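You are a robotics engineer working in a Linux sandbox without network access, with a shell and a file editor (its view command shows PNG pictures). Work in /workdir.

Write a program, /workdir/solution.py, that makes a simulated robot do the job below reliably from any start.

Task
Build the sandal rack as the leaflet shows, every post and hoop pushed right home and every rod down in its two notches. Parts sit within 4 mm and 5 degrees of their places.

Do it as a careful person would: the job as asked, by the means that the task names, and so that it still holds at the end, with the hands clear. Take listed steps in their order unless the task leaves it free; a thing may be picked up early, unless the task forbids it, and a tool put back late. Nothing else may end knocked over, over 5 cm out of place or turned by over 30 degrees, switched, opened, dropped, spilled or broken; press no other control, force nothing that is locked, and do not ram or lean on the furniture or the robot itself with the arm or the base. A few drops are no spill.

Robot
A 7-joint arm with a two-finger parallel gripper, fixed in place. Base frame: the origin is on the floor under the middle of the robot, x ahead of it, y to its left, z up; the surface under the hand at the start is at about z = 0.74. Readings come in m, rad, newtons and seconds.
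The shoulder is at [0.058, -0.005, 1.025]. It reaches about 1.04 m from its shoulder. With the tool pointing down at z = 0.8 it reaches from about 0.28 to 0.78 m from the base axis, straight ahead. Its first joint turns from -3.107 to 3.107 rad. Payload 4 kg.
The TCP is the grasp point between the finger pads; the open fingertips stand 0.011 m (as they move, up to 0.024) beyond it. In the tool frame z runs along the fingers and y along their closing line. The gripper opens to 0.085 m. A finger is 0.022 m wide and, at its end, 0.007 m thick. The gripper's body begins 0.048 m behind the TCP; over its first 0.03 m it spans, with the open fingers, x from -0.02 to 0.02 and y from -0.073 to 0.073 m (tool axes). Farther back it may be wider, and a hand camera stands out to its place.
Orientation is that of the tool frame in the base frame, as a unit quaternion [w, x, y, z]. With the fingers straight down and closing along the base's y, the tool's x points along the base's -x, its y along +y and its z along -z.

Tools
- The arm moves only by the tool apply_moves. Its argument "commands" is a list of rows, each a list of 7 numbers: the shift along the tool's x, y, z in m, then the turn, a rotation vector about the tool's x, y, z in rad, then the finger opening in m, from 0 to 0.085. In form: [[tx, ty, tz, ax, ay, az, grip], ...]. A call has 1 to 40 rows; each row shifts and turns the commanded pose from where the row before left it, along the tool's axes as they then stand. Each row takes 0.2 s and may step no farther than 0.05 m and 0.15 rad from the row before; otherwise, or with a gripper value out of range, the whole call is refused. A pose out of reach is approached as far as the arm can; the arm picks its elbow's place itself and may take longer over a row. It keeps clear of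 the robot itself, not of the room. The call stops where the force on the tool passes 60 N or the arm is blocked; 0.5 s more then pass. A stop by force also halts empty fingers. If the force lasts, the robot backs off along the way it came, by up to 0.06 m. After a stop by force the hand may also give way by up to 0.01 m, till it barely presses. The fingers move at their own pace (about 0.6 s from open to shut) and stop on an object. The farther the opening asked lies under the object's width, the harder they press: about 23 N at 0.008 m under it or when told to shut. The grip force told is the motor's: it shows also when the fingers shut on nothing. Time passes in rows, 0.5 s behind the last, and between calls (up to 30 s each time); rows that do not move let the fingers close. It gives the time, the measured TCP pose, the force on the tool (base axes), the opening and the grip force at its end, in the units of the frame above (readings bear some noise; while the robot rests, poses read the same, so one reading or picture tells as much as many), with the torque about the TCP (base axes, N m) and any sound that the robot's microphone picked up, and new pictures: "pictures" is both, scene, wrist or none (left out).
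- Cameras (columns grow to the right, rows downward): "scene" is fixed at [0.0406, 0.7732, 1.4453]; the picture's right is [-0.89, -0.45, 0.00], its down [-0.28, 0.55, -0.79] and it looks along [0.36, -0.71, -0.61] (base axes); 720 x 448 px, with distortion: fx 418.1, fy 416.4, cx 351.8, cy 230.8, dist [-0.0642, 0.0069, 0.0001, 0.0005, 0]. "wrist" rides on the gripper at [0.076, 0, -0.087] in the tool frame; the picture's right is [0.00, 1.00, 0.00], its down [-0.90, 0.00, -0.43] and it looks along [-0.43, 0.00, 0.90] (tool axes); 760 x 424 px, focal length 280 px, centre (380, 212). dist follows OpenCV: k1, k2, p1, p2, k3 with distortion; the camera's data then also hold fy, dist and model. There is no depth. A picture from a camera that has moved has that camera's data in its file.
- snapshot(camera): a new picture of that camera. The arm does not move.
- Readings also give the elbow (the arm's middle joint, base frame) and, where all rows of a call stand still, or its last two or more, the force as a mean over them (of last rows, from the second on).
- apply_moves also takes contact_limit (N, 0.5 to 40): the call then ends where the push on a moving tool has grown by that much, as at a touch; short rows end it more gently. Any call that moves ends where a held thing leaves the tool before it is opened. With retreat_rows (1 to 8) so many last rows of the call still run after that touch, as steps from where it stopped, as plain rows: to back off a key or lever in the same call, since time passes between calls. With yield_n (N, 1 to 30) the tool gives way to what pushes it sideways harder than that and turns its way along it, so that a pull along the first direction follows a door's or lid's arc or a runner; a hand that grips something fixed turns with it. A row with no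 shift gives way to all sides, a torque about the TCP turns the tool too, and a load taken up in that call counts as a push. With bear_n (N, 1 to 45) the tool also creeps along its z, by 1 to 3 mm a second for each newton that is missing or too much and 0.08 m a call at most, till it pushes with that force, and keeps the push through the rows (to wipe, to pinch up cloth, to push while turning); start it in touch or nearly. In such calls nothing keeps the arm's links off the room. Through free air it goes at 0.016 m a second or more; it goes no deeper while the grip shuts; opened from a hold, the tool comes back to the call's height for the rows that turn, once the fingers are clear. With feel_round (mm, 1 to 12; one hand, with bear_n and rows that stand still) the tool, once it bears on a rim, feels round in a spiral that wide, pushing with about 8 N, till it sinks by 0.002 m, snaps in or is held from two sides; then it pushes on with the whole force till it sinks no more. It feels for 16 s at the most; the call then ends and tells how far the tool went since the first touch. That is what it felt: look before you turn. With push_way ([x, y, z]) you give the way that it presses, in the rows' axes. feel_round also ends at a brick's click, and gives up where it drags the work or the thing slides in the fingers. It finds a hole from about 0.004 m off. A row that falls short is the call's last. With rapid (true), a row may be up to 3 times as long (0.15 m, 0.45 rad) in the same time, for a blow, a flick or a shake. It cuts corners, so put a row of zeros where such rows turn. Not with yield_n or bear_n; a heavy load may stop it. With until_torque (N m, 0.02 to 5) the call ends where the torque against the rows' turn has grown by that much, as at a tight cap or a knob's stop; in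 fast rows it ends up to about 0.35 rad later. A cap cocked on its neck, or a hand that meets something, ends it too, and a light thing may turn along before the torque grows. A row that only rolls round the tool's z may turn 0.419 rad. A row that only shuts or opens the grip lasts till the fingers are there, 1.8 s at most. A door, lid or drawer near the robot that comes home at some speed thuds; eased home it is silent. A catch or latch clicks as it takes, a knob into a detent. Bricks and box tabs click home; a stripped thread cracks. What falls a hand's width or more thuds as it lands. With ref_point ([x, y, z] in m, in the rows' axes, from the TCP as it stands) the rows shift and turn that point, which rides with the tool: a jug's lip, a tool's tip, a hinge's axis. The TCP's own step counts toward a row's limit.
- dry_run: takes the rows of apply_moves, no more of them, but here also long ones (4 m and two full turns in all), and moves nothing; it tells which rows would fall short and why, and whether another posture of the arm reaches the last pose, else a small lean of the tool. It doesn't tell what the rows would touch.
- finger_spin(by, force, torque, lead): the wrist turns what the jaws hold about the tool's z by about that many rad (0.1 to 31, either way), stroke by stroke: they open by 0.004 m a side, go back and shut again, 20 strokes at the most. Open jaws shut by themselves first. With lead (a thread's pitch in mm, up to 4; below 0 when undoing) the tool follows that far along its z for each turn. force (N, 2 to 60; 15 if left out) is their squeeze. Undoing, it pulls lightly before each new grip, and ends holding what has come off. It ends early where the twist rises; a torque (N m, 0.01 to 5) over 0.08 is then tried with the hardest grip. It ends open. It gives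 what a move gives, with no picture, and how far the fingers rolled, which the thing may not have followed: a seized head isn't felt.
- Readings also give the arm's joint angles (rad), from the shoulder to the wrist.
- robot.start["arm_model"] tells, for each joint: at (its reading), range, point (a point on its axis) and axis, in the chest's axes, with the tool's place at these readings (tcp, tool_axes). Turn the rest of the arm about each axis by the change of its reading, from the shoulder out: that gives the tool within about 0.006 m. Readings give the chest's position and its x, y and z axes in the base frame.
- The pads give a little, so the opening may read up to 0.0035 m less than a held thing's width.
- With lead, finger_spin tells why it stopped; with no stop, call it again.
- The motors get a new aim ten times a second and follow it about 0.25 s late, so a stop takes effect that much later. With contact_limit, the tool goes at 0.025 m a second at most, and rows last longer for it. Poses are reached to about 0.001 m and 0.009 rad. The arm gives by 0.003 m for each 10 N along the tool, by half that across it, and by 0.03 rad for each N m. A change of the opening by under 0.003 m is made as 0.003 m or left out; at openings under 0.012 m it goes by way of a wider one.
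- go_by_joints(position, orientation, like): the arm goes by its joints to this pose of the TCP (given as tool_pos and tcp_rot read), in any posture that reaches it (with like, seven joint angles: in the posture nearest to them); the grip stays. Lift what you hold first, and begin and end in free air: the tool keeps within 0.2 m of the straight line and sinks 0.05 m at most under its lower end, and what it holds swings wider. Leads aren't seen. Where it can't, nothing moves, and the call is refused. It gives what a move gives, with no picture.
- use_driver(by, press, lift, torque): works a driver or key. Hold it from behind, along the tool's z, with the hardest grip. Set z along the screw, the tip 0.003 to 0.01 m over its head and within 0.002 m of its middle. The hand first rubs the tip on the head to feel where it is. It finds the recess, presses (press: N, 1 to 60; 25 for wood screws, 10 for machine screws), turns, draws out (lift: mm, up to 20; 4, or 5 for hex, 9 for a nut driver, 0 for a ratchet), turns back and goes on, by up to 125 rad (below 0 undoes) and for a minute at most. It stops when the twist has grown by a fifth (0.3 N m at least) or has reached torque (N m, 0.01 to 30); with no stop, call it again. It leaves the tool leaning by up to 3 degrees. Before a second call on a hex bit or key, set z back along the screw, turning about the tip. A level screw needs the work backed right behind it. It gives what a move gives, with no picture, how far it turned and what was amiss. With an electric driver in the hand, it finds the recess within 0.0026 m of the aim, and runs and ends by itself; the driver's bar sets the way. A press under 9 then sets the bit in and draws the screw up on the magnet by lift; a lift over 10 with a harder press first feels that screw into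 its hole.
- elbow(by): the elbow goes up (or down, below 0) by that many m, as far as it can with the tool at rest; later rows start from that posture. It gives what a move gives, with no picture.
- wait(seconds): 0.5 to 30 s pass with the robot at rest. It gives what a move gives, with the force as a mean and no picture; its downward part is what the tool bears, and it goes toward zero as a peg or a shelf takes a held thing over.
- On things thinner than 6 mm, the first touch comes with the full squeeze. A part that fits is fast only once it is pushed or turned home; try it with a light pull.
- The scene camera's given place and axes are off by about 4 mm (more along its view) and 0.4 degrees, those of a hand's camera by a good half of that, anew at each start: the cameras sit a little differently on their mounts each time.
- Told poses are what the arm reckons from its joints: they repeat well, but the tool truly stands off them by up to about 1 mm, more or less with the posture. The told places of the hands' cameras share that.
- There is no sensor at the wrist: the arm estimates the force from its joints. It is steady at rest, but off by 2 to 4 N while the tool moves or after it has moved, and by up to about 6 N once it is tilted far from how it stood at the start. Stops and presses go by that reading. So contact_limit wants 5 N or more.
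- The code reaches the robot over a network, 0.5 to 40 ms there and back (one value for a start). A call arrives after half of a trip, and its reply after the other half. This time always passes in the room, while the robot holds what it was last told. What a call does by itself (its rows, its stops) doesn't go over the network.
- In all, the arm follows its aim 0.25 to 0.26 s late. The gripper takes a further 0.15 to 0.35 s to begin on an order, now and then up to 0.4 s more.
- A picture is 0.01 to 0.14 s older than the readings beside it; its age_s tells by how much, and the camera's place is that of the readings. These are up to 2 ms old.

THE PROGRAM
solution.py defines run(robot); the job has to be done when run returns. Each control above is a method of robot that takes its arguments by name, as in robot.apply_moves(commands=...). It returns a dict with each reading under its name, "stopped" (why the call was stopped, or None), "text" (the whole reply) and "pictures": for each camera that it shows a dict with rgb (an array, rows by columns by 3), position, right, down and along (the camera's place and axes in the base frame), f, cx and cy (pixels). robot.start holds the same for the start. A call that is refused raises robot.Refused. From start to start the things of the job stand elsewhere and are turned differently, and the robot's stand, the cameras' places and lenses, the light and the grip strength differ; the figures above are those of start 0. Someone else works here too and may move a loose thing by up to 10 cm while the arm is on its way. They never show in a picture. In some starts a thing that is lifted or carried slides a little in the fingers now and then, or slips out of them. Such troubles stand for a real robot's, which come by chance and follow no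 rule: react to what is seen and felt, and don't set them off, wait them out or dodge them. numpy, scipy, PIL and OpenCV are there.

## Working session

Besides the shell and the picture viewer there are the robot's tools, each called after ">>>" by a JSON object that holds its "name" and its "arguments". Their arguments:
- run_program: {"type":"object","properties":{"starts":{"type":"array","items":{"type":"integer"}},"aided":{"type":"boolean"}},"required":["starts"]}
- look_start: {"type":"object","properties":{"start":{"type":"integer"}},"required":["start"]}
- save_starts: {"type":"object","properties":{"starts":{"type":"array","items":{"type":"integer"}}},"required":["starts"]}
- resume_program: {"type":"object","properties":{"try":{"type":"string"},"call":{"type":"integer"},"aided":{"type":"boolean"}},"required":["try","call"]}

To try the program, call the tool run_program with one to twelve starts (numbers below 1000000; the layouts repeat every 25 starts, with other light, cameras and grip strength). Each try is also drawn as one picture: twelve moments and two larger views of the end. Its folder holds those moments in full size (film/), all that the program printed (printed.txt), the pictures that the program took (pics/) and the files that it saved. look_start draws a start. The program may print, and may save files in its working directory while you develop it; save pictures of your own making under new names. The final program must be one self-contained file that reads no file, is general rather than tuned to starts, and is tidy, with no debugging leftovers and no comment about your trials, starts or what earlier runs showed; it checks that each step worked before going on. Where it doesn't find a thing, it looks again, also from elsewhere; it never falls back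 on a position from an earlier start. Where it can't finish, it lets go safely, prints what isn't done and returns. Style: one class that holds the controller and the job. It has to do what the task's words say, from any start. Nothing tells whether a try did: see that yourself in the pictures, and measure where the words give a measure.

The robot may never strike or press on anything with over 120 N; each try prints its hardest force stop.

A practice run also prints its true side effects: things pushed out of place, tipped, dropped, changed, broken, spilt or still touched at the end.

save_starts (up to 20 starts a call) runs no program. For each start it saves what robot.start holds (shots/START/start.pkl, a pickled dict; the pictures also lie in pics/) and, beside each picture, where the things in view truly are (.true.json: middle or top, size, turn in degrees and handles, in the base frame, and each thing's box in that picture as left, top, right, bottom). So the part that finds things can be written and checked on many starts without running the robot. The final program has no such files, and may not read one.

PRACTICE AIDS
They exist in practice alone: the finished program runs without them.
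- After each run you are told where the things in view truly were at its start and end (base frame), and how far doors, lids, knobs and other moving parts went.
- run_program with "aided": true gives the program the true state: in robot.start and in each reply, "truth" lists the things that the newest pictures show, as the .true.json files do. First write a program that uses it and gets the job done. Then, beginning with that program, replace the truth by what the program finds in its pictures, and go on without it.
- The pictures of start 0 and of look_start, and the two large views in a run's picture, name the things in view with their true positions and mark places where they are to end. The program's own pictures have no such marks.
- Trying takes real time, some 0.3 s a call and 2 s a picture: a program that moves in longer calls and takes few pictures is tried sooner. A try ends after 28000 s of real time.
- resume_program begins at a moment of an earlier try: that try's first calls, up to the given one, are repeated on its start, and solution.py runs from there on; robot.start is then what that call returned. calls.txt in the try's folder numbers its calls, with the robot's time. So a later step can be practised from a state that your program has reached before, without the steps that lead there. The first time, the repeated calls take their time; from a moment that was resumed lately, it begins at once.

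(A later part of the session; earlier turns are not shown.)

```bash
cd /workdir; cat src/a_head.py src/b_move.py
```

```text
"""Builds the sandal rack in the leaflet's order: 4 posts, 2 rails, 3 rods, the same again, 2 hoops.

All parts are found with the wrist camera by matching their outlines. A part is measured where it
lies, again in the fingers before it is fitted, and once more after it has been let go.
Poses are 4 x 4 matrices in metres. A part's own x runs along its length.
"""
from itertools import product
from types import SimpleNamespace as Record

import cv2
import numpy as np
from numpy.linalg import inv, norm
from scipy.ndimage import gaussian_filter, map_coordinates
from scipy.optimize import least_squares
from scipy.spatial import KDTree
from scipy.spatial.distance import cdist
from scipy.spatial.transform import Rotation

MM, PI, BOTH = 0.001, np.pi, (-1, 1)
X, Y, Z = np.eye(3)


# -------------------------------------------------------------------- geometry

def pose(shift=(0, 0, 0), turn=(0, 0, 0)):
    T = np.eye(4)
    T[:3, :3] = cv2.Rodrigues(np.array(turn, float))[0]
    T[:3, 3] = shift
    return T


def rotvec(T):
    return Rotation.from_matrix(T[:3, :3]).as_rotvec()


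def moved(T, points):
    return np.asarray(points) @ T[:3, :3].T + T[:3, 3]


def raised(T, height):
    return pose(height * Z) @ T


def unit(v):
    return v / np.maximum(norm(v, axis=-1, keepdims=True), 1e-12)


def swing(a, b):
    """The shortest turn from one direction to another, as a rotation vector."""
    return unit(np.cross(a, b)) * np.arctan2(norm(np.cross(a, b)), np.dot(a, b))


def circle(centre, axis, radius, count=32):
    """Points of a circle, and the directions from its centre to them."""
    u = unit(np.cross(axis, Y))
    angle = np.linspace(0, 2 * PI, count, endpoint=False)[:, None]
    spokes = np.cos(angle) * u + np.sin(angle) * np.cross(axis, u)
    return centre + radius * spokes, spokes


def lathe(centre, axis, profile):
    """Points of a turned solid; the profile lists (way along the axis, radius)."""
    return np.vstack([circle(centre + way * axis, axis, r)[0] for way, r in profile])


def block(xs, ys, zs, bevel=0.0):
    points = np.array(list(product(xs, ys, zs)), float)
    inward = -np.sign(points - points.mean(0)) * bevel
    return np.vstack([points + inward * (1 - keep) for keep in np.eye(3)]) if bevel else points


def corners(boxes):
    return np.vstack([block(*box.T) for box in boxes])


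def skin(box):
    """Points all over a box."""
    points = block(*(np.linspace(a, b, int((b - a) / 0.009) + 2) for a, b in box.T))
    return points[((points == box[0]) | (points == box[1])).any(1)]


def distances(points, boxes):
    """How far each point lies outside the nearest box."""
    return norm(points[:, None] - np.clip(points[:, None], boxes[:, 0], boxes[:, 1]), axis=2).min(1)


DOWN, UPRIGHT = pose(turn=PI * X), pose(turn=-PI / 2 * Y)

# -------------------------------------------------------------------- the arm

SHOULDER, UPPER_ARM, FOREARM, HAND = np.array((0.06, 0, 1.025)), 0.4208, 0.3143, 0.3095
NEAREST, FARTHEST, MOST_BEND, OPEN = 0.245, 0.722, 1.98, 0.085


def from_polar(radius, bearing, height, lean_x=0.0, lean_y=0.0, spin=0.0):
    """A tool pose as seen from the shoulder; with no spin the camera faces away from the robot."""
    arm = pose(SHOULDER * (1, 1, 0), bearing * Z) @ pose((radius, 0, height), (lean_x, lean_y, 0))
    return arm @ pose(turn=spin * Z) @ DOWN


def to_polar(T):
    x, y, _ = T[:3, 3] - SHOULDER
    local = pose(turn=-np.arctan2(y, x) * Z) @ T @ DOWN
    lean = swing(Z, local[:3, 2])
    return np.array((np.hypot(x, y), np.arctan2(y, x), T[2, 3], *lean[:2], rotvec(pose(turn=-lean) @ local)[2]))


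def wrist_of(T):
    return T[:3, 3] - HAND * T[:3, 2] - SHOULDER


def posture(T):
    """With the elbow up: where it is, from the shoulder, and the three angles of the wrist."""
    wrist = wrist_of(T)
    reach, side = norm(wrist), unit(np.cross(Z, wrist))
    along = (UPPER_ARM ** 2 - FOREARM ** 2 + reach ** 2) / (2 * reach)
    elbow = (along * wrist + np.sqrt(max(UPPER_ARM ** 2 - along ** 2, 0)) * np.cross(wrist, side)) / reach
    forearm = unit(wrist - elbow)
    R = np.array((np.cross(forearm, side), -side, forearm)) @ T[:3, :3]
    return elbow, (np.arctan2(-R[1, 2], -R[0, 2]), np.arccos(min(R[2, 2], 1)), np.arctan2(-R[2, 1], R[2, 0]))


def within_reach(T):
    """The pose, shifted on the level toward the robot or away from it, and leant, as far as the arm needs."""
    for _ in range(30):
        wrist = wrist_of(T)
        level = wrist * (1, 1, 0)
        low, high = (np.sqrt(max(limit ** 2 - wrist[2] ** 2, 0.03)) for limit in (NEAREST, FARTHEST))
        T = pose(unit(level) * np.clip(norm(level), low, high) - level) @ T
        elbow, (_, bend, _) = posture(T)
        if bend < MOST_BEND:
            break
        T = T @ pose(turn=0.02 * unit(np.cross(Z, (wrist_of(T) - elbow) @ T[:3, :3])))
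    return T


def tip_reach(gap):
    """How far the fingertips stand beyond the TCP; they swing forward as they close."""
    return np.sqrt(0.0575 ** 2 - (gap / 2 - 0.0057) ** 2) - 0.0333


def hand_boxes(gap):
    """Fingers and links, then palm, wrist and camera, as boxes in the tool frame."""
    tip, half = tip_reach(gap) / MM, gap / 2 / MM
    knuckle = half + 31
    steps = [(11, half, half + 8, 0, 10), (11, half, half + 12, 10, 22), (11, half, half + 18, 22, 38),
             (15, half + 1, half + 26, 38, 45), (20, min(half, 30), knuckle + 1, 45, 60),
             (20, min(half, 18), max(knuckle, (knuckle + 68) / 2), 60, 75), (20, 6, max(knuckle, 67), 75, 105)]
    boxes = [((-w, min(i * a, i * b), tip - top), (w, max(i * a, i * b), tip - low))
             for w, a, b, low, top in steps for i in BOTH]
    boxes += [((-31, -38, -85), (31, 38, -63)), ((-44, -44, -310), (44, 44, -85)),
              ((44, -24, -125), (104, 24, -72)), ((44, -48, -190), (85, 48, -145))]
    return np.array(boxes) * MM


# -------------------------------------------------------------------- the kit, in mm and degrees

# Colour weights that tell an edge's inner side from its outer one. Chrome may differ in any way.
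TEAL, DARK, LIGHT = (-0.8, 0.56, 0.24), (-0.58, -0.58, -0.58), (0, 1, 0)
SHEEN, CHROME = (-0.3, 0, 0.95), (0, 0, 0)
SOCKETS = [np.array((160 * i, 85 * j, 0)) for i, j in product(BOTH, BOTH)]
STAND_HOLES = [np.array((x, 27 * j, 0)) for x, j in product((-75, -25, 25, 75), BOTH)]
NOTCHES = (-50, 0, 50)


def shape(solids, rims=(), creases=(), spacing=0.015, enough=0.42, **traits):
    """A kind of thing: convex solids (points, colour), and the sharp edges on its faces.

    A rim is (centre, face normal, radius, colour); a crease is (one end, other end, outward).
    The thing counts as seen where at least the share "enough" of its edge points is found.
    """
    marks = []
    for centre, face, radius, colour in rims:
        marks += [(p * MM, out, face, colour) for p, out in zip(*circle(centre, face, radius, 40))]
    for one, other, out in creases:
        marks += [(p * MM, out, Z, DARK) for p in np.linspace(one, other, 8)]
    solids = [(points * MM, colour) for points, colour in solids]
    boxes = np.array([(points.min(0), points.max(0)) for points, _ in solids])
    return Record(solids=solids, marks=np.array(marks, float).reshape(-1, 4, 3), spacing=spacing, boxes=boxes,
                  skin=np.vstack([skin(box) for box in boxes]), enough=enough, **traits)


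def spine(*joints):
    """Points along a chain of straight lines in the x-z plane, about a centimetre apart."""
    joints = np.insert(joints, 1, 0, axis=1)
    return np.vstack([np.linspace(a, b, int(norm(b - a) / 10) + 1) for a, b in zip(joints, joints[1:])]) * MM


def lying(height, *rolls):
    return [pose(height * MM * Z, np.radians(roll) * X) for roll in rolls]


def grasps(width, places, bites, pitches, rolls, frame=pose(), slack=20, rough=False):
    """Grasps across a frame's x axis. The tables give a cost for each place along that axis, for how
    far the fingertips go past it, and for the hand's pitch along it and its roll round it.
    A rough grasp is only good for laying a part down elsewhere."""
    found = []
    for choice in product(places.items(), bites.items(), pitches.items(), rolls.items()):
        (along, bite, pitch, roll), costs = zip(*choice)
        pitch = np.radians(pitch)
        tips = pose(MM * (along * X + np.sign(np.cos(pitch)) * (11 * abs(np.sin(pitch)) - bite) * Z), pitch * Y)
        tool = frame @ pose(turn=np.radians(roll) * X) @ tips @ DOWN @ pose(-tip_reach(width * MM) * Z)
        found.append(Record(tool=tool, frame=frame @ pose(along * MM * X), cost=sum(costs), rough=rough,
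                            width=width * MM, opening=(width + slack) * MM))
    return found


def handling(count, rolls, feet, tops, *families):
    """How a part is handled: its symmetries, where it is seated and pressed, and its grasps."""
    twins = [pose(turn=flip * Z) @ pose(turn=2 * PI * k / rolls * X) for flip in (0, PI) for k in range(rolls)]
    return dict(count=count, twins=twins, feet=np.array(feet) * MM, tops=np.array(tops) * MM, grasps=sum(families, []))


def either_way(costs):
    return {i * value: cost for value, cost in costs.items() for i in BOTH}


def make_kit():
    tray = np.vstack([lathe((182 * i, 107 * j, 0), Z, ((1, 8), (13, 8))) for i, j in product(BOTH, BOTH)])
    post = ((-60, 6.2), (-52, 8), (52, 8), (60, 6.2))
    rail = [block((i * a, i * b), (-13, 13), (low, 22), 0.8)
            for i in BOTH for a, b, low in ((6.5, 43.5, -4), (56.5, 74, -4), (72, 98, -22))]
    bend = [circle((60 + 25 * np.sin(a), 0, 25 * np.cos(a) - 25), (np.cos(a), 0, -np.sin(a)), 7.8)[0]
            for a in np.linspace(0, PI / 2, 6)] + [lathe(85 * X, Z, ((-62, 7.8), (-70, 6.2)))]
    rings = [ring * (-1, 1, 1) for ring in bend[::-1]] + bend
    legs = [pose(85 * MM * X) @ UPRIGHT @ pose(turn=i * PI / 2 * X) for i in BOTH]
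    foot = pose((0.085, 0, -0.022), PI / 2 * Z) @ DOWN
    pad = np.vstack([block((-w - 0.2, w - 0.2), (42.5, 49.5), (-26, z)) for w, z in ((11, 7.5), (8, 10.5))])
    straight, shallow = {0: 0}, {6: 0, 4.5: 1}
    pitches = either_way({0: 0, 12: 0.2, 24: 0.4, 36: 0.6, 48: 0.8})
    return {
        "base": shape(
            [(tray, DARK)] + [(lathe(c, Z, ((5, 13), (31, 13))), TEAL) for c in SOCKETS],
            [(c + 31 * Z, Z, r, colour) for c in SOCKETS for r, colour in ((13.1, LIGHT), (8, DARK))],
            spacing=0.04, rests=lying(0, 0), play=(0.004, 0.004, 0, 0, 0, 0.015)),
        "post": shape(
            [(lathe(0, X, post), SHEEN)], [(60 * i * X, i * X, 6.2, CHROME) for i in BOTH],
            enough=0.55, rests=[raised(UPRIGHT, 0.066)] + lying(10, 0), play=(0.003, 0.003, 0.003, 0, 0.02, 0.02),
            core=spine((-55, 0), (55, 0)),
            **handling(8, 16, [-60 * X], [60 * X],
                       grasps(16, {22: 0}, {11: 0}, {90: 0, 78: 1, 102: 1}, straight),
                       grasps(16, {26: 2}, {17: 0}, dict.fromkeys((54, 66, 114, 126), 0), straight),
                       grasps(16, {40: 6}, shallow, dict.fromkeys((30, 45, 55, 125, 135, 150), 0), straight),
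                       grasps(16, either_way({0: 3, 30: 4}), shallow, pitches, straight, rough=True))),
        "rail": shape(
            [(points, TEAL) for points in rail + [block((-74, 74), (-13, 13), (-4, 12), 0.8)]],
            [((85 * i, 0, 22 * j), j * Z, 8.1, DARK) for i, j in product(BOTH, BOTH)],
            [((n + 6.5 * i, -10, 22), (n + 6.5 * i, 10, 22), i * X) for n in NOTCHES for i in BOTH],
            rests=lying(22, 0, 180) + lying(13, 90, -90), play=(0.003, 0.003, 0.002, 0.005, 0.005, 0.02),
            core=spine((-88, -16), (-88, 9), (88, 9), (88, -16)),
            **handling(4, 1, [(85 * i, 0, -22) for i in BOTH], [(68 * i, 0, 22) for i in BOTH],
                       grasps(26, either_way({0: 0, 25: 2, 40: 4}), {5: 0, -3: 1, -10: 3}, pitches, straight),
                       grasps(26, either_way({25: 2, 60: 4}), {10: 0, 5: 1}, {**pitches, 60: 2, -60: 2},
                              either_way({0: 0, 15: 0.5, 30: 1, 40: 2, 90: 0}), pose(0.009 * Z), 28, rough=True),
                       grasps(26, {0: 6}, {13: 0}, pitches, straight, foot, rough=True),
                       grasps(37, {0: 12}, {8: 0}, pitches, straight, pose((0.025, 0, 0.022), PI / 2 * Z), 5.5))),
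        "rod": shape(
            [(lathe(0, X, ((-176.5, 6), (176.5, 6))), SHEEN)]
            + [(lathe(0, i * X, ((176.5, 9), (183.5, 9), (184.5, 8))), DARK) for i in BOTH],
            spacing=0.03, rests=lying(15, 0), play=(0.004, 0.003, 0.003, 0, 0.02, 0.02),
            core=spine((-172, 0), (172, 0)),
            **handling(6, 30, [160 * i * X for i in BOTH], [160 * i * X for i in BOTH],
                       grasps(12, either_way({0: 0, 15: 2, 30: 4}), {13: 0, 10: 0.5, 6.5: 1}, pitches, straight),
                       grasps(12, either_way({a: a / 20 for a in range(45, 160, 15)}), {10: 0, 6.5: 1}, pitches,
                              straight, rough=True))),
        "hoop": shape(
            [(np.vstack(pair), TEAL) for pair in zip(rings, rings[1:])],
            enough=0.55, rests=lying(76, 0) + lying(9, 90, -90), play=(0.003, 0.003, 0.003, 0.03, 0.01, 0.02),
            core=spine((-85, -65), (-85, -17), (-68, 0), (68, 0), (85, -17), (85, -65)),
            **handling(2, 1, [(85 * i, 0, -70) for i in BOTH], [(55 * i, 0, 8) for i in BOTH],
                       grasps(16, straight, {20: 0, 6: 3}, pitches, either_way({0: 0, 10: 0.5, 20: 1, 45: 3})),
                       grasps(16, {0: 3}, shallow, pitches, either_way({70: 0, 90: 0, 110: 0, 150: 0}), rough=True),
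                       *(grasps(16, {-38: 6}, shallow, dict.fromkeys((35, 45, 55), 0), straight, leg) for leg in legs))),
        "open pads": shape([(pad * (1, i, 1), CHROME) for i in BOTH]),
        "post end": shape([(lathe(0, X, ((-62.5, 6.2), (-54, 8), (-25, 8))), CHROME)], spacing=0.003),
        "eight posts": shape(
            [(lathe(c + 66 * Z, Z, ((-36, 8),) + post[2:]), CHROME) for c in STAND_HOLES],
            [(c + 126 * Z, Z, 6.2, CHROME) for c in STAND_HOLES],
            rests=lying(0, 0), play=(0.002, 0.002, 0.001, 0, 0, 0.03)),
        "post stand": shape([(block((-100, 100), (-52, 52), (0, 30)), CHROME)]),
        "rod cradle": shape([(block((-65, 205), (y - 8, y + 8), (0, 20)), CHROME) for y in (710, 910)]),
        "hoop stand": shape([(block((-110, 110), (-25, 25), (-76, -52)), CHROME)]),
    }


def make_steps():
    """The leaflet: for each step the kind of part, how deep it sinks in, and its places on the base."""
    steps = []
    for tier in (0, 124):
        steps += [("post", 20 if tier else 26, [pose(MM * (c + (65 + tier) * Z)) @ UPRIGHT for c in SOCKETS]),
                  ("rail", 20, [pose(MM * (160 * i * X + (127 + tier) * Z), PI / 2 * Z) for i in BOTH]),
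                  ("rod", 11, [pose(MM * (n * Y + (144 + tier) * Z)) for n in NOTCHES])]
    return steps + [("hoop", 20, [pose(MM * (160 * i * X + 323 * Z), PI / 2 * Z) for i in BOTH])]


KIT, STEPS = make_kit(), make_steps()
CELL, CHART_CORNER, CHART_SIZE = 0.002, (0.1, -0.95), (430, 900)
# The post stand is screwed to the bench. From it: the wall, the top, its bare part (any turn), the rods' notches.
WALL, BENCH_TOP, BARE_TOP = -0.275, ((-0.12, -0.28), (0.59, 1.07)), ((-0.03, -0.12, -PI), (0.25, 0.52, PI))
CRADLE = [pose((x, 0.81, 0.018), PI / 2 * Z) for x in np.linspace(-0.042, 0.183, 6)]
PECKS_ROUND = [0 * X, 0 * X] + [p for k in (1, 2) for p in circle(0, Z, 0.0014 * k, 6 * k)[0]]
PECKS_ALONG = [k * 0.003 * X for k in (0, 0, 1, -1, 2, -2, 3, -3)]
SURVEY = ((0.42, 1.0), (0.45, 0.5), (0.66, 0.4), (0.47, 0), (0.45, -0.5), (0.68, -0.45), (0.72, -0.8), (0.52, -1.05))


class RackBuilder:
    """Drives the arm and builds the rack. A step that fails raises RuntimeError with the reason."""

    def __init__(self, robot):
        self.robot = robot
        self.random = np.random.default_rng(0)
        self.mount, self.camera_seats = np.eye(4), []
        self.table, self.jaws, self.rounds = 0.74, OPEN, -1
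        self.things, self.last_seen, self.missed = [], {}, []
        self.base, self.bench, self.held, self.grasp = None, None, None, None
        self.slots = [Record(step=step, kind=kind, depth=depth * MM, place=place, part=None, sure=True, tries=0)
                      for step, (kind, depth, places) in enumerate(STEPS, 2) for place in places]
        self.read(robot.start)

    # ---------------------------------------------------------------- moving

    def read(self, reply):
        self.tool = pose(reply["tool_pos"], Rotation.from_quat(np.roll(reply["tcp_rot"], -1)).as_rotvec())
        self.gap, self.stopped = reply["finger_gap"], reply["stopped"]
        self.elbow, self.twist = reply["elbow"] - SHOULDER, reply["joint angles"][2]
        picture = (reply.get("pictures") or {}).get("wrist")
        if picture:
            axes = np.transpose([picture[name] for name in ("right", "down", "along")])
            told = pose(picture["position"], rotvec(axes))
            self.camera_seats.append(inv(self.tool) @ told)
            self.tool = told @ inv(np.mean(self.camera_seats, 0))
            image = cv2.GaussianBlur(picture["rgb"].astype(np.float32), (0, 0), 0.7)
            self.view = Record(told=told, tool=self.tool, image=image, level=float(np.median(image)), f=picture["f"],
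                               centre=np.array((picture["cx"], picture["cy"])) - 0.5, gap=self.gap,
                               size=np.array(image.shape[1::-1]), held=self.held)

    def send(self, poses, look=False, **options):
        """Runs the tool through the poses, and notices if the part in the fingers is gone."""
        steps = [inv(a) @ b for a, b in zip([self.tool] + poses, poses + poses[-1:])]
        rows = [[*step[:3, 3].tolist(), *rotvec(step).tolist(), float(self.jaws)] for step in steps]
        for k in range(0, len(rows), 40):
            self.read(self.robot.apply_moves(commands=rows[k:k + 40], pictures="wrist" if look else "none", **options))
            if self.stopped:
                break
        if self.held and self.gap < self.grasp.width / 2:
            part, self.held = self.held, None
            self.last_seen[part.kind] = self.tool[:3, 3]
            raise RuntimeError(f"a {part.kind} slipped out of the fingers")

    def line(self, target, step=0.03):
        shift, turn = (target - self.tool)[:3, 3], rotvec(inv(self.tool) @ target)
        count = int(max(norm(shift) / step, norm(turn) / 0.1)) + 1
        return [pose(shift * k / count) @ self.tool @ pose(turn=turn * k / count) for k in range(1, count + 1)]

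    def move(self, poses, look=False):
        """A move through free air."""
        self.send(poses, look)
        if norm((self.tool - poses[-1])[:3, 3]) > 0.02:
            raise RuntimeError(f"the arm fell short ({self.stopped})")

    def probe(self, target, force, step=0.002, look=False):
        """A slow move that ends at a touch; tells whether it got there. The force is noisy, so it tries twice."""
        for _ in range(2):
            self.send(self.line(target, step), look, contact_limit=force)
            if not self.stopped:
                break
        return norm((self.tool - target)[:3, 3]) < (0.003 if self.stopped else 0.012)

    def set_jaws(self, gap, look=False):
        self.jaws = gap
        self.send([self.tool], look)

    def settle(self, target, points):
        """Corrects the arm's small errors until these points of the tool frame are where they should be."""
        self.probe(target, 6, 0.003)
        for _ in range(4):
            errors = moved(target, points) - moved(self.tool, points)
            if self.stopped or abs(errors[:, :2]).max() < 0.0006:
                break
            middle = moved(self.tool, points).mean(0)
            change = pose(middle + 0.8 * errors.mean(0), 0.6 * rotvec(target @ inv(self.tool))) @ pose(-middle)
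            self.move([change @ self.tool])

    def clear_height(self, poses):
        """How high the TCP must be for the hand and its load, turned like these poses, to pass over everything."""
        points = corners(hand_boxes(self.gap))
        if self.held:
            points = np.vstack([points, moved(self.held.grip, KIT[self.held.kind].skin)])
        return self.skyline() + 0.04 - min((points @ T[2, :3]).min() for T in poses)

    def travel(self, target):
        """Goes up, round above everything at a moderate radius, and gently down; gives a picture."""
        start, end = to_polar(self.tool), to_polar(target)
        height = max(self.clear_height([from_polar(*q) for q in np.linspace(start, end, 5)]), min(start[2], end[2]))
        stops = np.array((start, start, start, end, end))
        stops[1:, 2], stops[2:4, 0] = height, np.median((start[0], end[0], 0.45))
        stops[[1, 4], 2] = np.maximum(height, (start[2], end[2]))
        poses = [within_reach(from_polar(*q)) for a, b in zip(stops, stops[1:]) for q in np.linspace(a, b, 120)]
        path = [self.tool]
        for T in poses:
            step = inv(path[-1]) @ T
            if norm(step[:3, 3]) > 0.03 or norm(rotvec(step)) > 0.09:
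                path.append(T)
        arrived = height < end[2] + 0.003
        self.move(path[1:] + poses[-1:], look=arrived)
        sag = posture(self.tool)[0][2] - self.elbow[2]
        if sag > 0.015:
            self.read(self.robot.elbow(by=float(sag)))
        if (sag > 0.015 or not arrived) and not self.probe(within_reach(target), 10, 0.02, look=True):
            raise RuntimeError("something is in the hand's way")
        return self.view

    def rise(self):
        height = self.clear_height([self.tool]) + 0.04 - self.tool[2, 3]
        if height > 0:
            self.send(self.line(within_reach(raised(self.tool, height)), 0.015))

    def unfold(self):
        """Brings the arm into the elbow-up posture in which its joints can turn far either way.

        With the upper arm upright, the shoulder can untwist without swinging the hand.
        """
        self.rise()
        bearing = float(to_polar(self.tool)[1])
        T = from_polar(0.35, bearing, max(self.table + 0.38, self.clear_height([self.tool]) + 0.1))
        if self.base:
            self.send(self.line(T))
        orientation = np.roll(Rotation.from_matrix(T[:3, :3]).as_quat(), 1)
        self.read(self.robot.go_by_joints(position=T[:3, 3].tolist(), orientation=orientation.tolist(),
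                                          like=[bearing, 0.1, 0, 1.5, 0, 1.5, 0]))
```

```bash
cd /workdir; cat src/c_see.py src/d_find.py
```

```text
    # ---------------------------------------------------------------- measuring in pictures

    def camera(self, view):
        return view.told @ self.mount

    @staticmethod
    def pixels(view, points):
        """Where points of the camera's own frame lie in its picture."""
        return points[..., :2] / np.maximum(points[..., 2:], 1e-4) * view.f + view.centre

    @staticmethod
    def behind(boxes, eye, points):
        """Which points have one of the boxes between them and the eye."""
        ray = (points - eye)[:, None]
        ray = np.where(abs(ray) < 1e-9, 1e-9, ray)
        a, b = (boxes[:, 0] - eye) / ray, (boxes[:, 1] - eye) / ray
        enter, leave = np.minimum(a, b).max(2), np.maximum(a, b).min(2)
        return ((enter < leave) & (enter < 1) & (enter > 0)).any(1)

    def silhouette(self, form, eye, up):
        """Edge points of a shape as seen from the eye: place, outward normal and colour of each.

        Of a chrome shaft that lies level, only the bright stripe along its top shows from afar.
        """
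        edges, cones = [], []
        for (points, colour), (low, high) in zip(form.solids, form.boxes):
            nearest = np.clip(eye, low, high) - eye + 1e-9
            axis = unit(nearest)
            side = unit(np.cross(axis, (0.31, 0.57, 0.76)))
            rays = points - eye
            flat = rays @ np.c_[side, np.cross(axis, side)] / np.maximum(rays @ axis, 1e-4)[:, None]
            loop = cv2.convexHull((flat * 1000).astype(np.float32), returnPoints=False)[:, 0]
            corner = rays[np.r_[loop, loop[0]]]
            normals = unit(np.cross(corner[:-1], corner[1:]))
            normals *= -np.sign(normals @ rays.mean(0))[:, None]
            run = np.r_[0, np.cumsum(norm(np.diff(corner, axis=0), axis=1))]
            at = np.arange(0.0005, run[-1], min(form.spacing * max(norm(nearest), 0.08), run[-1] / 40))
            k = np.searchsorted(run, at) - 1
            places = eye + corner[k] + unit(corner[k + 1] - corner[k]) * (at - run[k])[:, None]
            if colour == SHEEN and abs(up[0]) < 0.5 and norm(nearest) > 0.24:
                places = places + high[1] * (up - normals[k]) / 2
            elif colour == SHEEN:
                colour = CHROME
            edges.append(np.stack([places, normals[k], np.tile(colour, (len(k), 1))], 1))
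            cones.append(normals)
        owner = np.repeat(np.arange(len(edges)), [len(e) for e in edges])
        edges = np.vstack(edges)
        outside = edges[:, 0] + 0.001 * edges[:, 1]
        keep = np.ones(len(edges), bool)
        for k, (_, colour) in enumerate(form.solids):
            covered = (((outside - eye) @ cones[k].T).max(1) < 0) & (owner != k)
            alike = (edges[:, 2] == colour).all(1)
            if not alike.all():
                covered &= alike | self.behind(form.boxes[k:k + 1], eye, outside)
            keep &= ~covered
        place, out, face, colour = form.marks.transpose(1, 0, 2)
        normals = unit(np.cross(np.cross(face, out), place - eye))
        normals *= np.sign((normals * out).sum(1))[:, None]
        facing = (unit(eye - place) * face).sum(1) > 0.25
        return np.vstack([edges[keep], np.stack([place, normals, colour], 1)[facing]])

    def edge_profiles(self, part, T, view, width, outline=None):
        """For each visible edge point of a part at pose T: how strong an edge lies how far off it."""
        camera, form = self.camera(view), KIT[outline or part.kind]
        to_camera = inv(camera) @ T
        rough = self.pixels(view, moved(to_camera, form.skin[::3]))
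        if not ((rough > 0) & (rough < view.size)).all(1).any():
            return None
        edges = self.silhouette(form, inv(to_camera)[:3, 3], T[2, :3])
        spots = self.pixels(view, moved(to_camera, edges[:, 0]))
        edges = edges[((spots > 3) & (spots < view.size - 4)).all(1)]
        world = moved(T, edges[:, 0] + 0.001 * edges[:, 1])
        hidden = np.zeros(len(edges), bool)
        covers = [(view.tool, hand_boxes(view.gap)[:-3])]
        covers += [(other.pose, KIT[other.kind].boxes) for other in self.things
                   if other is not part and other is not view.held]
        if view.held and view.held is not part:
            covers.append((view.tool @ view.held.grip, KIT[view.held.kind].boxes))
        for where, boxes in covers:
            back = inv(where)
            hidden |= self.behind(boxes, moved(back, camera[:3, 3]), moved(back, world))
        place, normal, colour = edges[~hidden].transpose(1, 0, 2)
        if not len(place):
            return None
        seen, across = moved(to_camera, place), (normal @ to_camera[:3, :3].T)[:, :2]
        spots, way = self.pixels(view, seen), unit(across)
        grid = spots[:, None] + np.arange(-2 * width - 1, 2 * width + 2)[:, None] / 2 * way[:, None]
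        left, right = (cv2.remap(view.image, (grid + way[:, None, ::-1] * (i, -i) * 0.7).astype(np.float32), None,
                                 cv2.INTER_CUBIC, borderMode=cv2.BORDER_REPLICATE) for i in BOTH)
        tones = (left + right) / 2
        fall, slant = tones[:, :-2] - tones[:, 2:], (left - right)[:, 1:-1]
        tinted = (fall @ colour[:, :, None] - abs(slant @ colour[:, :, None]))[..., 0]
        strength = np.where(colour.any(1)[:, None], tinted, norm(fall, axis=2) - norm(slant, axis=2))
        strength = np.maximum(strength, 0) / (cv2.blur(tones[:, 1:-1].mean(2), (25, 1)) + 0.25 * view.level)
        gain = normal * (view.f / seen[:, 2] / norm(across, axis=1))[:, None]
        return Record(place=place, gain=gain, strength=strength.astype(np.float32), spots=spots, way=way,
                      hidden=hidden.sum())

    @staticmethod
    def nearest_edges(strength):
        """Offset in pixels of the best edge near the middle of each profile, and its weight."""
        middle = strength.shape[1] // 2
        inner, rows = strength[:, 1:-1], np.arange(len(strength))
        peaks = inner * ((inner >= strength[:, :-2]) & (inner > strength[:, 2:]))
        k = (peaks * np.exp(-((np.arange(1, 2 * middle) - middle) / 4.0) ** 2)).argmax(1)
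        a, b, c = (strength[rows, k + i] for i in range(3))
        offset = (k + 1 - middle + np.clip(0.5 * (a - c) / np.minimum(a - 2 * b + c, -1e-9), -1, 1)) / 2
        return offset, np.clip((peaks[rows, k] - 0.015) / 0.06, 0, 1)

    def fit(self, part, views, play=None, start=None, riders=(), outline=None):
        """Moves a part's model onto its edges in the views.

        play is how far it may be off along and about its own axes. For the held part, the pose and the
        play are in the tool frame. riders are slots whose parts move with it and lend it their edges.
        Gives the pose, the number and the share of edge points found, and as evidence the hits less the misses.
        """
        held = part is self.held
        first = start if start is not None else part.grip if held else part.pose
        frame = np.eye(4) if held else first
        members = [(part, np.eye(4))] + [(slot.part, slot.place) for slot in riders]
        play, x, T = np.array(play or KIT[part.kind].play), np.zeros(6), first
        for width in (30, 10, 3, 3, 3):
            slope, strength, hidden = [], [], 0
            for (member, place), view in product(members, views):
                edges = self.edge_profiles(member, view.tool @ T if held else T @ place, view, width, outline)
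                if edges:
                    local = inv(frame) @ T @ place
                    gain = edges.gain @ local[:3, :3].T
                    slope.append(np.c_[gain, np.cross(moved(local, edges.place), gain)] * play)
                    strength.append(edges.strength)
                    hidden += edges.hidden
            if sum(map(len, slope)) < 20:
                return Record(pose=first, hits=0, share=0.0, evidence=0)
            slope, strength = np.vstack(slope), np.vstack(strength)
            if width > 3:
                x = x + self.search(slope, strength, x, width / 30)
            else:
                offset, weight = self.nearest_edges(strength)
                change = np.zeros(6)
                for _ in range(4):
                    w = weight / (1 + ((offset - slope @ change) / 0.6) ** 2) ** 2
                    change = np.linalg.solve(slope.T * w @ slope + np.eye(6), slope.T * w @ offset - x)
                x = x + change
                hits = np.sum((weight > 0.15) & (abs(offset - slope @ change) < 1.3))
            T = frame @ pose((x * play)[:3], (x * play)[3:]) @ inv(frame) @ first
        if not held:
            lowest = min(moved(T, points)[:, 2].min() for points, _ in KIT[part.kind].solids)
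            T = raised(T, max(self.table - lowest, 0))
        return Record(pose=T, hits=hits, share=hits / (len(slope) + 0.15 * hidden), evidence=2 * hits - len(slope))

    def search(self, slope, strength, x, scale):
        """Annealed random search for the change of pose that puts most edge points on edges."""
        pick = self.random.permutation(len(slope))[:500]
        slope, merit = slope[pick].astype(np.float32), strength[pick] ** 2
        merit = merit / (merit + 0.06 ** 2)
        merit[:, [0, -1]] = 0
        length, rows = merit.shape[1], np.arange(len(merit))
        typical = np.percentile(norm(slope, axis=1), 80)
        best = np.zeros((1, 6))
        for size in scale * 0.5 ** np.arange(5):
            soft = cv2.GaussianBlur(merit, (0, 1), float(np.clip(0.4 * size * typical, 1, 6)))
            tries = best[self.random.integers(len(best), size=900)] + self.random.normal(size=(900, 6)) * size
            tries = np.vstack([best, tries])
            index = np.clip(2 * tries.astype(np.float32) @ slope.T + length / 2, 0, length - 1).astype(np.int32)
            score = soft[rows, index].mean(1) - 0.002 * ((tries + x) ** 2).sum(1)
            best = tries[np.argsort(-score)[:12]]
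        return best[0]

    def sighting(self, thing, view, lowest):
        """The edge points of a thing, from a height up, that a view shows clearly, and where it shows them."""
        match = self.fit(thing, [view], (0.003, 0.003, 0.003, 0.005, 0.005, 0.01))
        edges = self.edge_profiles(thing, match.pose, view, 3)
        if not edges or match.share < 0.5:
            return np.zeros((0, 3)), np.zeros((0, 2)), np.zeros((0, 2))
        offset, weight = self.nearest_edges(edges.strength)
        clear = (weight > 0.5) & (abs(offset) < 1) & (edges.place[:, 2] > lowest)
        return edges.place[clear], (edges.spots + offset[:, None] * edges.way)[clear], edges.way[clear]

    def solve_mount(self, views):
        """Finds how the camera really sits on the hand, from the pads and from the sockets seen from all round.

        The arm is a little off in each posture, so each view gets a small shift of its own.
        """
        sockets = [self.sighting(self.base, view, 0.03) for view in views]
        pads = [self.sighting(Record(kind="open pads", pose=view.tool), view, -1) for view in views]
        if sum(len(place) > 50 for place, _, _ in sockets) < 4:
            return False
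        spread = np.r_[[0.004] * 6, 1, 1, 0.01, 0.002, 0.002, 1, [0.0006] * 3 * len(views)]

        def misfit(x):
            mount, T, errors = pose(x[:3], x[3:6]), self.base.pose @ pose(x[6:9], x[9:12]), []
            for view, shift, *sightings in zip(views, x[12:].reshape(-1, 3), sockets, pads):
                for where, (place, spots, way) in zip((pose(shift) @ T, view.tool), sightings):
                    errors.append(((self.pixels(view, moved(inv(view.told @ mount) @ where, place)) - spots) * way).sum(1))
            errors = np.concatenate(errors)
            return np.r_[errors / (1 + errors ** 2) ** 0.25, 2 * x / spread]

        result = least_squares(misfit, 0 * spread, x_scale="jac")
        if np.percentile(abs(result.fun), 85) > 0.8:
            return False
        x = result.x
        self.mount, self.base.pose = pose(x[:3], x[3:6]), self.base.pose @ pose(x[6:9], (0, 0, x[11]))
        self.table = self.base.pose[2, 3]
        return True

    # ---------------------------------------------------------------- finding things

    def cue(self, view, colour, without=()):
        """How teal, dark or shiny each pixel is; and its weight, which is nil on the hand and on the given parts."""
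        red, green, blue = view.image.transpose(2, 0, 1)
        if colour == TEAL:
            value = ((green - red) / (green + red + 0.1 * view.level) - 0.04) / 0.1
        elif colour == DARK:
            value = np.minimum(0.2 - (red - blue) / (red + blue + 1), 1 - red / np.percentile(red, 75)) / 0.1
        else:
            value = cv2.morphologyEx(np.log(blue + 0.1 * view.level), cv2.MORPH_TOPHAT, np.ones((25, 25))) / 0.5
        weight = np.outer(*(np.hanning(n) ** 0.5 for n in view.size[::-1])).astype(np.float32)
        for where, boxes in [(view.tool, hand_boxes(view.gap)[:-3])] + [(p.pose, KIT[p.kind].boxes) for p in without]:
            for spots in self.pixels(view, moved(inv(self.camera(view)) @ where, corners(boxes))).reshape(-1, 8, 2):
                cv2.fillConvexPoly(weight, cv2.convexHull(np.clip(spots, -5000, 5000).astype(np.int32)), 0)
        return np.dstack([np.clip(value, 0, 1) * weight, weight])

    def chart(self, views, cues, height):
        """The views' cues laid onto a level plane, as a map from above."""
        total = 0
        for view, cue in zip(views, cues):
            back = inv(self.camera(view))
            lens = np.array([(view.f, 0, view.centre[0]), (0, view.f, view.centre[1]), (0, 0, 1)])
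            warp = lens @ np.c_[back[:3, :2] * CELL, moved(back, (*CHART_CORNER, height))]
            total = total + cv2.warpPerspective(cue, warp, CHART_SIZE, flags=cv2.INTER_LINEAR | cv2.WARP_INVERSE_MAP)
        return total[..., 0] / (total[..., 1] + 0.1)

    def guesses(self, kind, views):
        """Poses at which the map from above resembles the top of a part, the likeliest first."""
        colour = KIT[kind].solids[0][1]
        cues, found = [self.cue(view, colour) for view in views], []
        for rest in KIT[kind].rests:
            solids = [moved(rest, points) for points, own in KIT[kind].solids if own == colour]
            top = max(points[:, 2].max() for points in solids)
            tops = [points[points[:, 2] > top - 0.009, :2] / CELL for points in solids]
            chart = self.chart(views, cues, self.table + top - 0.002)
            radius = int(norm(np.vstack(tops), axis=1).max()) + 8
            best, heading = np.zeros_like(chart), np.zeros_like(chart)
            for yaw in np.arange(0, PI, 3 / (radius - 8)):
                inside = np.zeros((2 * radius + 1,) * 2, np.float32)
                for outline in filter(len, tops):
                    turned = (outline @ pose(turn=(0, 0, yaw))[:2, :2].T + radius) * 16
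                    cv2.fillConvexPoly(inside, cv2.convexHull(turned.round().astype(np.int32)), 1, shift=4)
                around = cv2.dilate(inside, np.ones((11, 11))) - cv2.dilate(inside, np.ones((3, 3)))
                score = cv2.filter2D(chart, -1, inside / inside.sum() - around / around.sum())
                heading[score > best] = yaw
                best = np.maximum(best, score)
            for row, column in np.argwhere((best > 0.2) & (best == cv2.dilate(best, np.ones((11, 11))))):
                place = (*(CHART_CORNER + CELL * np.array((column, row))), self.table)
                found.append((best[row, column], pose(place, (0, 0, heading[row, column])) @ rest))
        return [T for _, T in sorted(found, key=lambda item: -item[0])]

    def rummage(self, kind, views, place):
        """Poses in any position round a place that suit a part, for one that has fallen onto other things."""
        form, cell = KIT[kind], 2 * CELL
        cues = [self.cue(view, form.solids[0][1], self.parts()) for view in views]
        low = np.maximum((place[:2] - 0.33 - CHART_CORNER) / CELL, 0).astype(int)
        origin, (column, row) = np.r_[CHART_CORNER + CELL * low, self.table], low
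        layers = [self.chart(views, cues, height)[row:row + 330:2, column:column + 330:2].T
                  for height in np.arange(self.table, self.skyline() + 0.06, cell)]
        volume = np.pad(np.dstack(layers)[1:-1, 1:-1, 1:-1] ** 2, 1)

        def scores(field, turns, middles):
            cells = (turns.as_matrix() @ form.core.T + (middles - origin)[:, :, None]) / cell
            return map_coordinates(field, cells.transpose(1, 0, 2), order=1, cval=-0.2).mean(1)

        odds, count, best = volume.ravel().astype(float) ** 2 + 1e-12, 150000, np.arange(300)
        anchors = np.unravel_index(self.random.choice(odds.size, count, p=odds / odds.sum()), volume.shape)
        angles = self.random.uniform(-1, 1, (count, 3)) ** (1, 3, 1) * (PI, PI / 2, PI)
        turns = Rotation.from_euler("xyz", angles)
        middles = origin + cell * np.transpose(anchors) - turns.apply(self.random.choice(form.core, count))
        for size in (0.008, 0.005, 0.003, 0.0015):
            field = gaussian_filter(volume, 0.7 * size / cell)
            if len(middles) > len(best):
                pick = np.argsort(-scores(field, turns, middles))[best]
                turns, middles = turns[pick], middles[pick]
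            for _ in range(8):
                steps, pick = self.random.normal(size=(len(best), 40, 6)) * size, best.repeat(40)
                steps = (steps * np.linspace(0, 1.5, 40)[:, None]).reshape(-1, 6)
                turns = turns[pick] * Rotation.from_rotvec(steps[:, 3:] * (30, 8, 8))
                middles = middles[pick] + turns.apply(steps[:, :3] * (2, 1, 1))
                pick = 40 * best + scores(field, turns, middles).reshape(-1, 40).argmax(1)
                turns, middles = turns[pick], middles[pick]
        found, rolls = [], bool(form.play[3])
        turns = Rotation.from_euler("xyz", turns.as_euler("xyz") * (rolls, 1, 1))
        for k in np.argsort(-scores(field, turns, middles)):
            T = pose(middles[k], turns[k].as_rotvec())
            if all(cdist(moved(T, form.core), moved(other, form.core)).min(1).max() > 0.008 for other in found):
                found.append(T)
        play = (0.004, 0.003, 0.003, 0.1 * rolls, 0.04, 0.04)
        return [self.fit(Record(kind=kind, pose=T), views, play).pose for T in found[:12]]

    def find(self, kind, views, count, poses):
        """Adds up to so many things of a kind, where its outline fits well and nothing known lies."""
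        def vacant(T):
            if self.bench and distances(moved(inv(self.bench.pose), [T[:3, 3]])[:, :2], np.array([BENCH_TOP]))[0]:
                return False
            return all(distances(moved(inv(p.pose), [T[:3, 3]]), KIT[p.kind].boxes)[0] > 0.007 for p in self.parts())

        matches, found = [], []
        for T in list(filter(vacant, poses))[:200 if kind == "post" else 40 + 3 * count]:
            match = self.fit(Record(kind=kind, pose=T), views)
            if match.share > 0.3:
                matches.append(self.fit(Record(kind=kind, pose=match.pose), views))
        for match in sorted(matches, key=lambda m: -m.share):
            if len(found) < count and match.share > KIT[kind].enough and match.hits > 80 and vacant(match.pose):
                found.append(Record(kind=kind, pose=match.pose, views=views, failures=0))
                self.things.append(found[-1])
        return found

    def forget(self, thing):
        self.things = [other for other in self.things if other is not thing]
        for slot in self.slots:
            if slot.part is thing:
                slot.part = None

    def parts(self):
        return [thing for thing in self.things if hasattr(KIT[thing.kind], "grasps")]

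    def loose(self, kind=None):
        return [p for p in self.parts() if kind in (None, p.kind) and all(slot.part is not p for slot in self.slots)]

    def missing(self, kind):
        return KIT[kind].count - sum(thing.kind == kind for thing in self.things + [self.held] if thing)

    def look_round(self):
        """Pictures of the whole table, each time from slightly other places."""
        self.rounds += 1
        shift = np.sin(2.4 * self.rounds)
        height = max(self.table + 0.31, self.skyline() + 0.08) + (0.11 if self.held else 0)
        self.jaws = 0 if self.held else OPEN
        stations = SURVEY if to_polar(self.tool)[1] > 0 else SURVEY[::-1]
        return [self.travel(from_polar(radius - 0.03 * abs(shift), bearing + 0.15 * shift, height, 0, -0.44))
                for radius, bearing in stations]

    def look_at(self, place, height):
        """Pictures of a place from four sides."""
        radius, bearing = to_polar(pose(place) @ DOWN)[:2]
        return [self.travel(from_polar(max(radius, 0.33), bearing, height + lift, spin=spin))
                for spin, lift in ((2.2, 0.03), (0.75, 0), (-0.75, 0), (-2.2, 0.03))]

    def find_base(self):
        """Finds the base, and on it how the camera sits; gives the pictures of the table."""
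        views = self.look_round()
        for guess in self.guesses("base", views)[:2]:
            self.base = Record(kind="base", pose=guess)
            self.base.pose, self.things = self.fit(self.base, views).pose, [self.base]
            near = self.look_at(self.base.pose[:3, 3], self.table + 0.19)
            if self.solve_mount(near + views) and self.solve_mount(near + views):
                return views
        self.base, self.things = None, []
        raise RuntimeError("the base was not found")

    def take_stock(self):
        """Looks over the table, keeps what still lies where it lay, and searches for the rest."""
        if self.base:
            views = self.look_round()
            self.measure_rack(views, search=True)
        else:
            views = self.find_base()
        if not self.bench:
            for pattern in self.find("eight posts", views, 1, self.guesses("eight posts", views)[:18]):
                pattern.kind, self.bench = "post stand", Record(kind="rod cradle", pose=pose(pattern.pose[:3, 3]))
                self.things.append(self.bench)
                self.find("post", views, 8, [pattern.pose @ pose(MM * c) @ KIT["post"].rests[0] for c in STAND_HOLES])
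        if not self.bench:
            raise RuntimeError("the posts were not found")
        for kind in ("hoop", "rail", "rod", "post"):
            self.count_parts(kind, views)

    def count_parts(self, kind, views):
        """Accounts for all parts of a kind. If one too many lies about, it has come out of the rack."""
        doubtful = []
        for part in self.loose(kind):
            match = self.fit(part, views)
            part.pose, part.views = match.pose, views
            if match.share < 0.57:
                doubtful.append(part.pose)
                self.last_seen[kind] = part.pose[:3, 3]
                self.forget(part)
        filled = [slot for slot in self.slots if slot.part]
        exposed = [slot for slot in filled if slot.kind == kind and (kind == "rod" or slot.step == filled[-1].step)]
        checks = sorted(((self.fit(slot.part, views).evidence, slot) for slot in exposed), key=lambda item: -item[0])
        unseen = [slot for evidence, slot in checks if evidence < -40]
        count = self.missing(kind) + len(unseen)
        if not count:
            return
        if self.missing(kind) and kind in self.last_seen and not self.held:
            views = views + self.look_at(self.last_seen[kind], self.skyline() + 0.1)
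            doubtful += self.rummage(kind, views, self.last_seen[kind])
        for part in self.find(kind, views, count, doubtful + self.guesses(kind, views)):
            if kind == "hoop" and part.pose[2, 2] > 0.9:
                self.things.append(Record(kind="hoop stand", pose=part.pose))
        while self.missing(kind) < 0:
            self.forget(unseen.pop().part)

    def measure_rack(self, views, search=False):
        """Measures the base together with the rails on it. It slides easily, so this is done often."""
        rails = [slot for slot in self.slots if slot.part and slot.kind == "rail"]
        matches = [self.fit(self.base, views, riders=rails)]
        if matches[0].share < 0.5 and search:
            for guess, flip in product(self.guesses("base", views)[:3], (0, PI)):
                start = guess @ pose(turn=flip * Z)
                if start[:3, 0] @ self.base.pose[:3, 0] > 0:
                    rough = self.fit(self.base, views, (0.01, 0.01, 0, 0, 0, 0.05), start, rails)
                    matches.append(self.fit(self.base, views, start=rough.pose, riders=rails))
        match = max(matches, key=lambda m: m.share)
        if match.share < 0.35:
            raise RuntimeError("the base is not where it was")
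        self.base.pose = match.pose
        for slot in self.slots:
            if slot.part:
                slot.part.pose = match.pose @ slot.place
```

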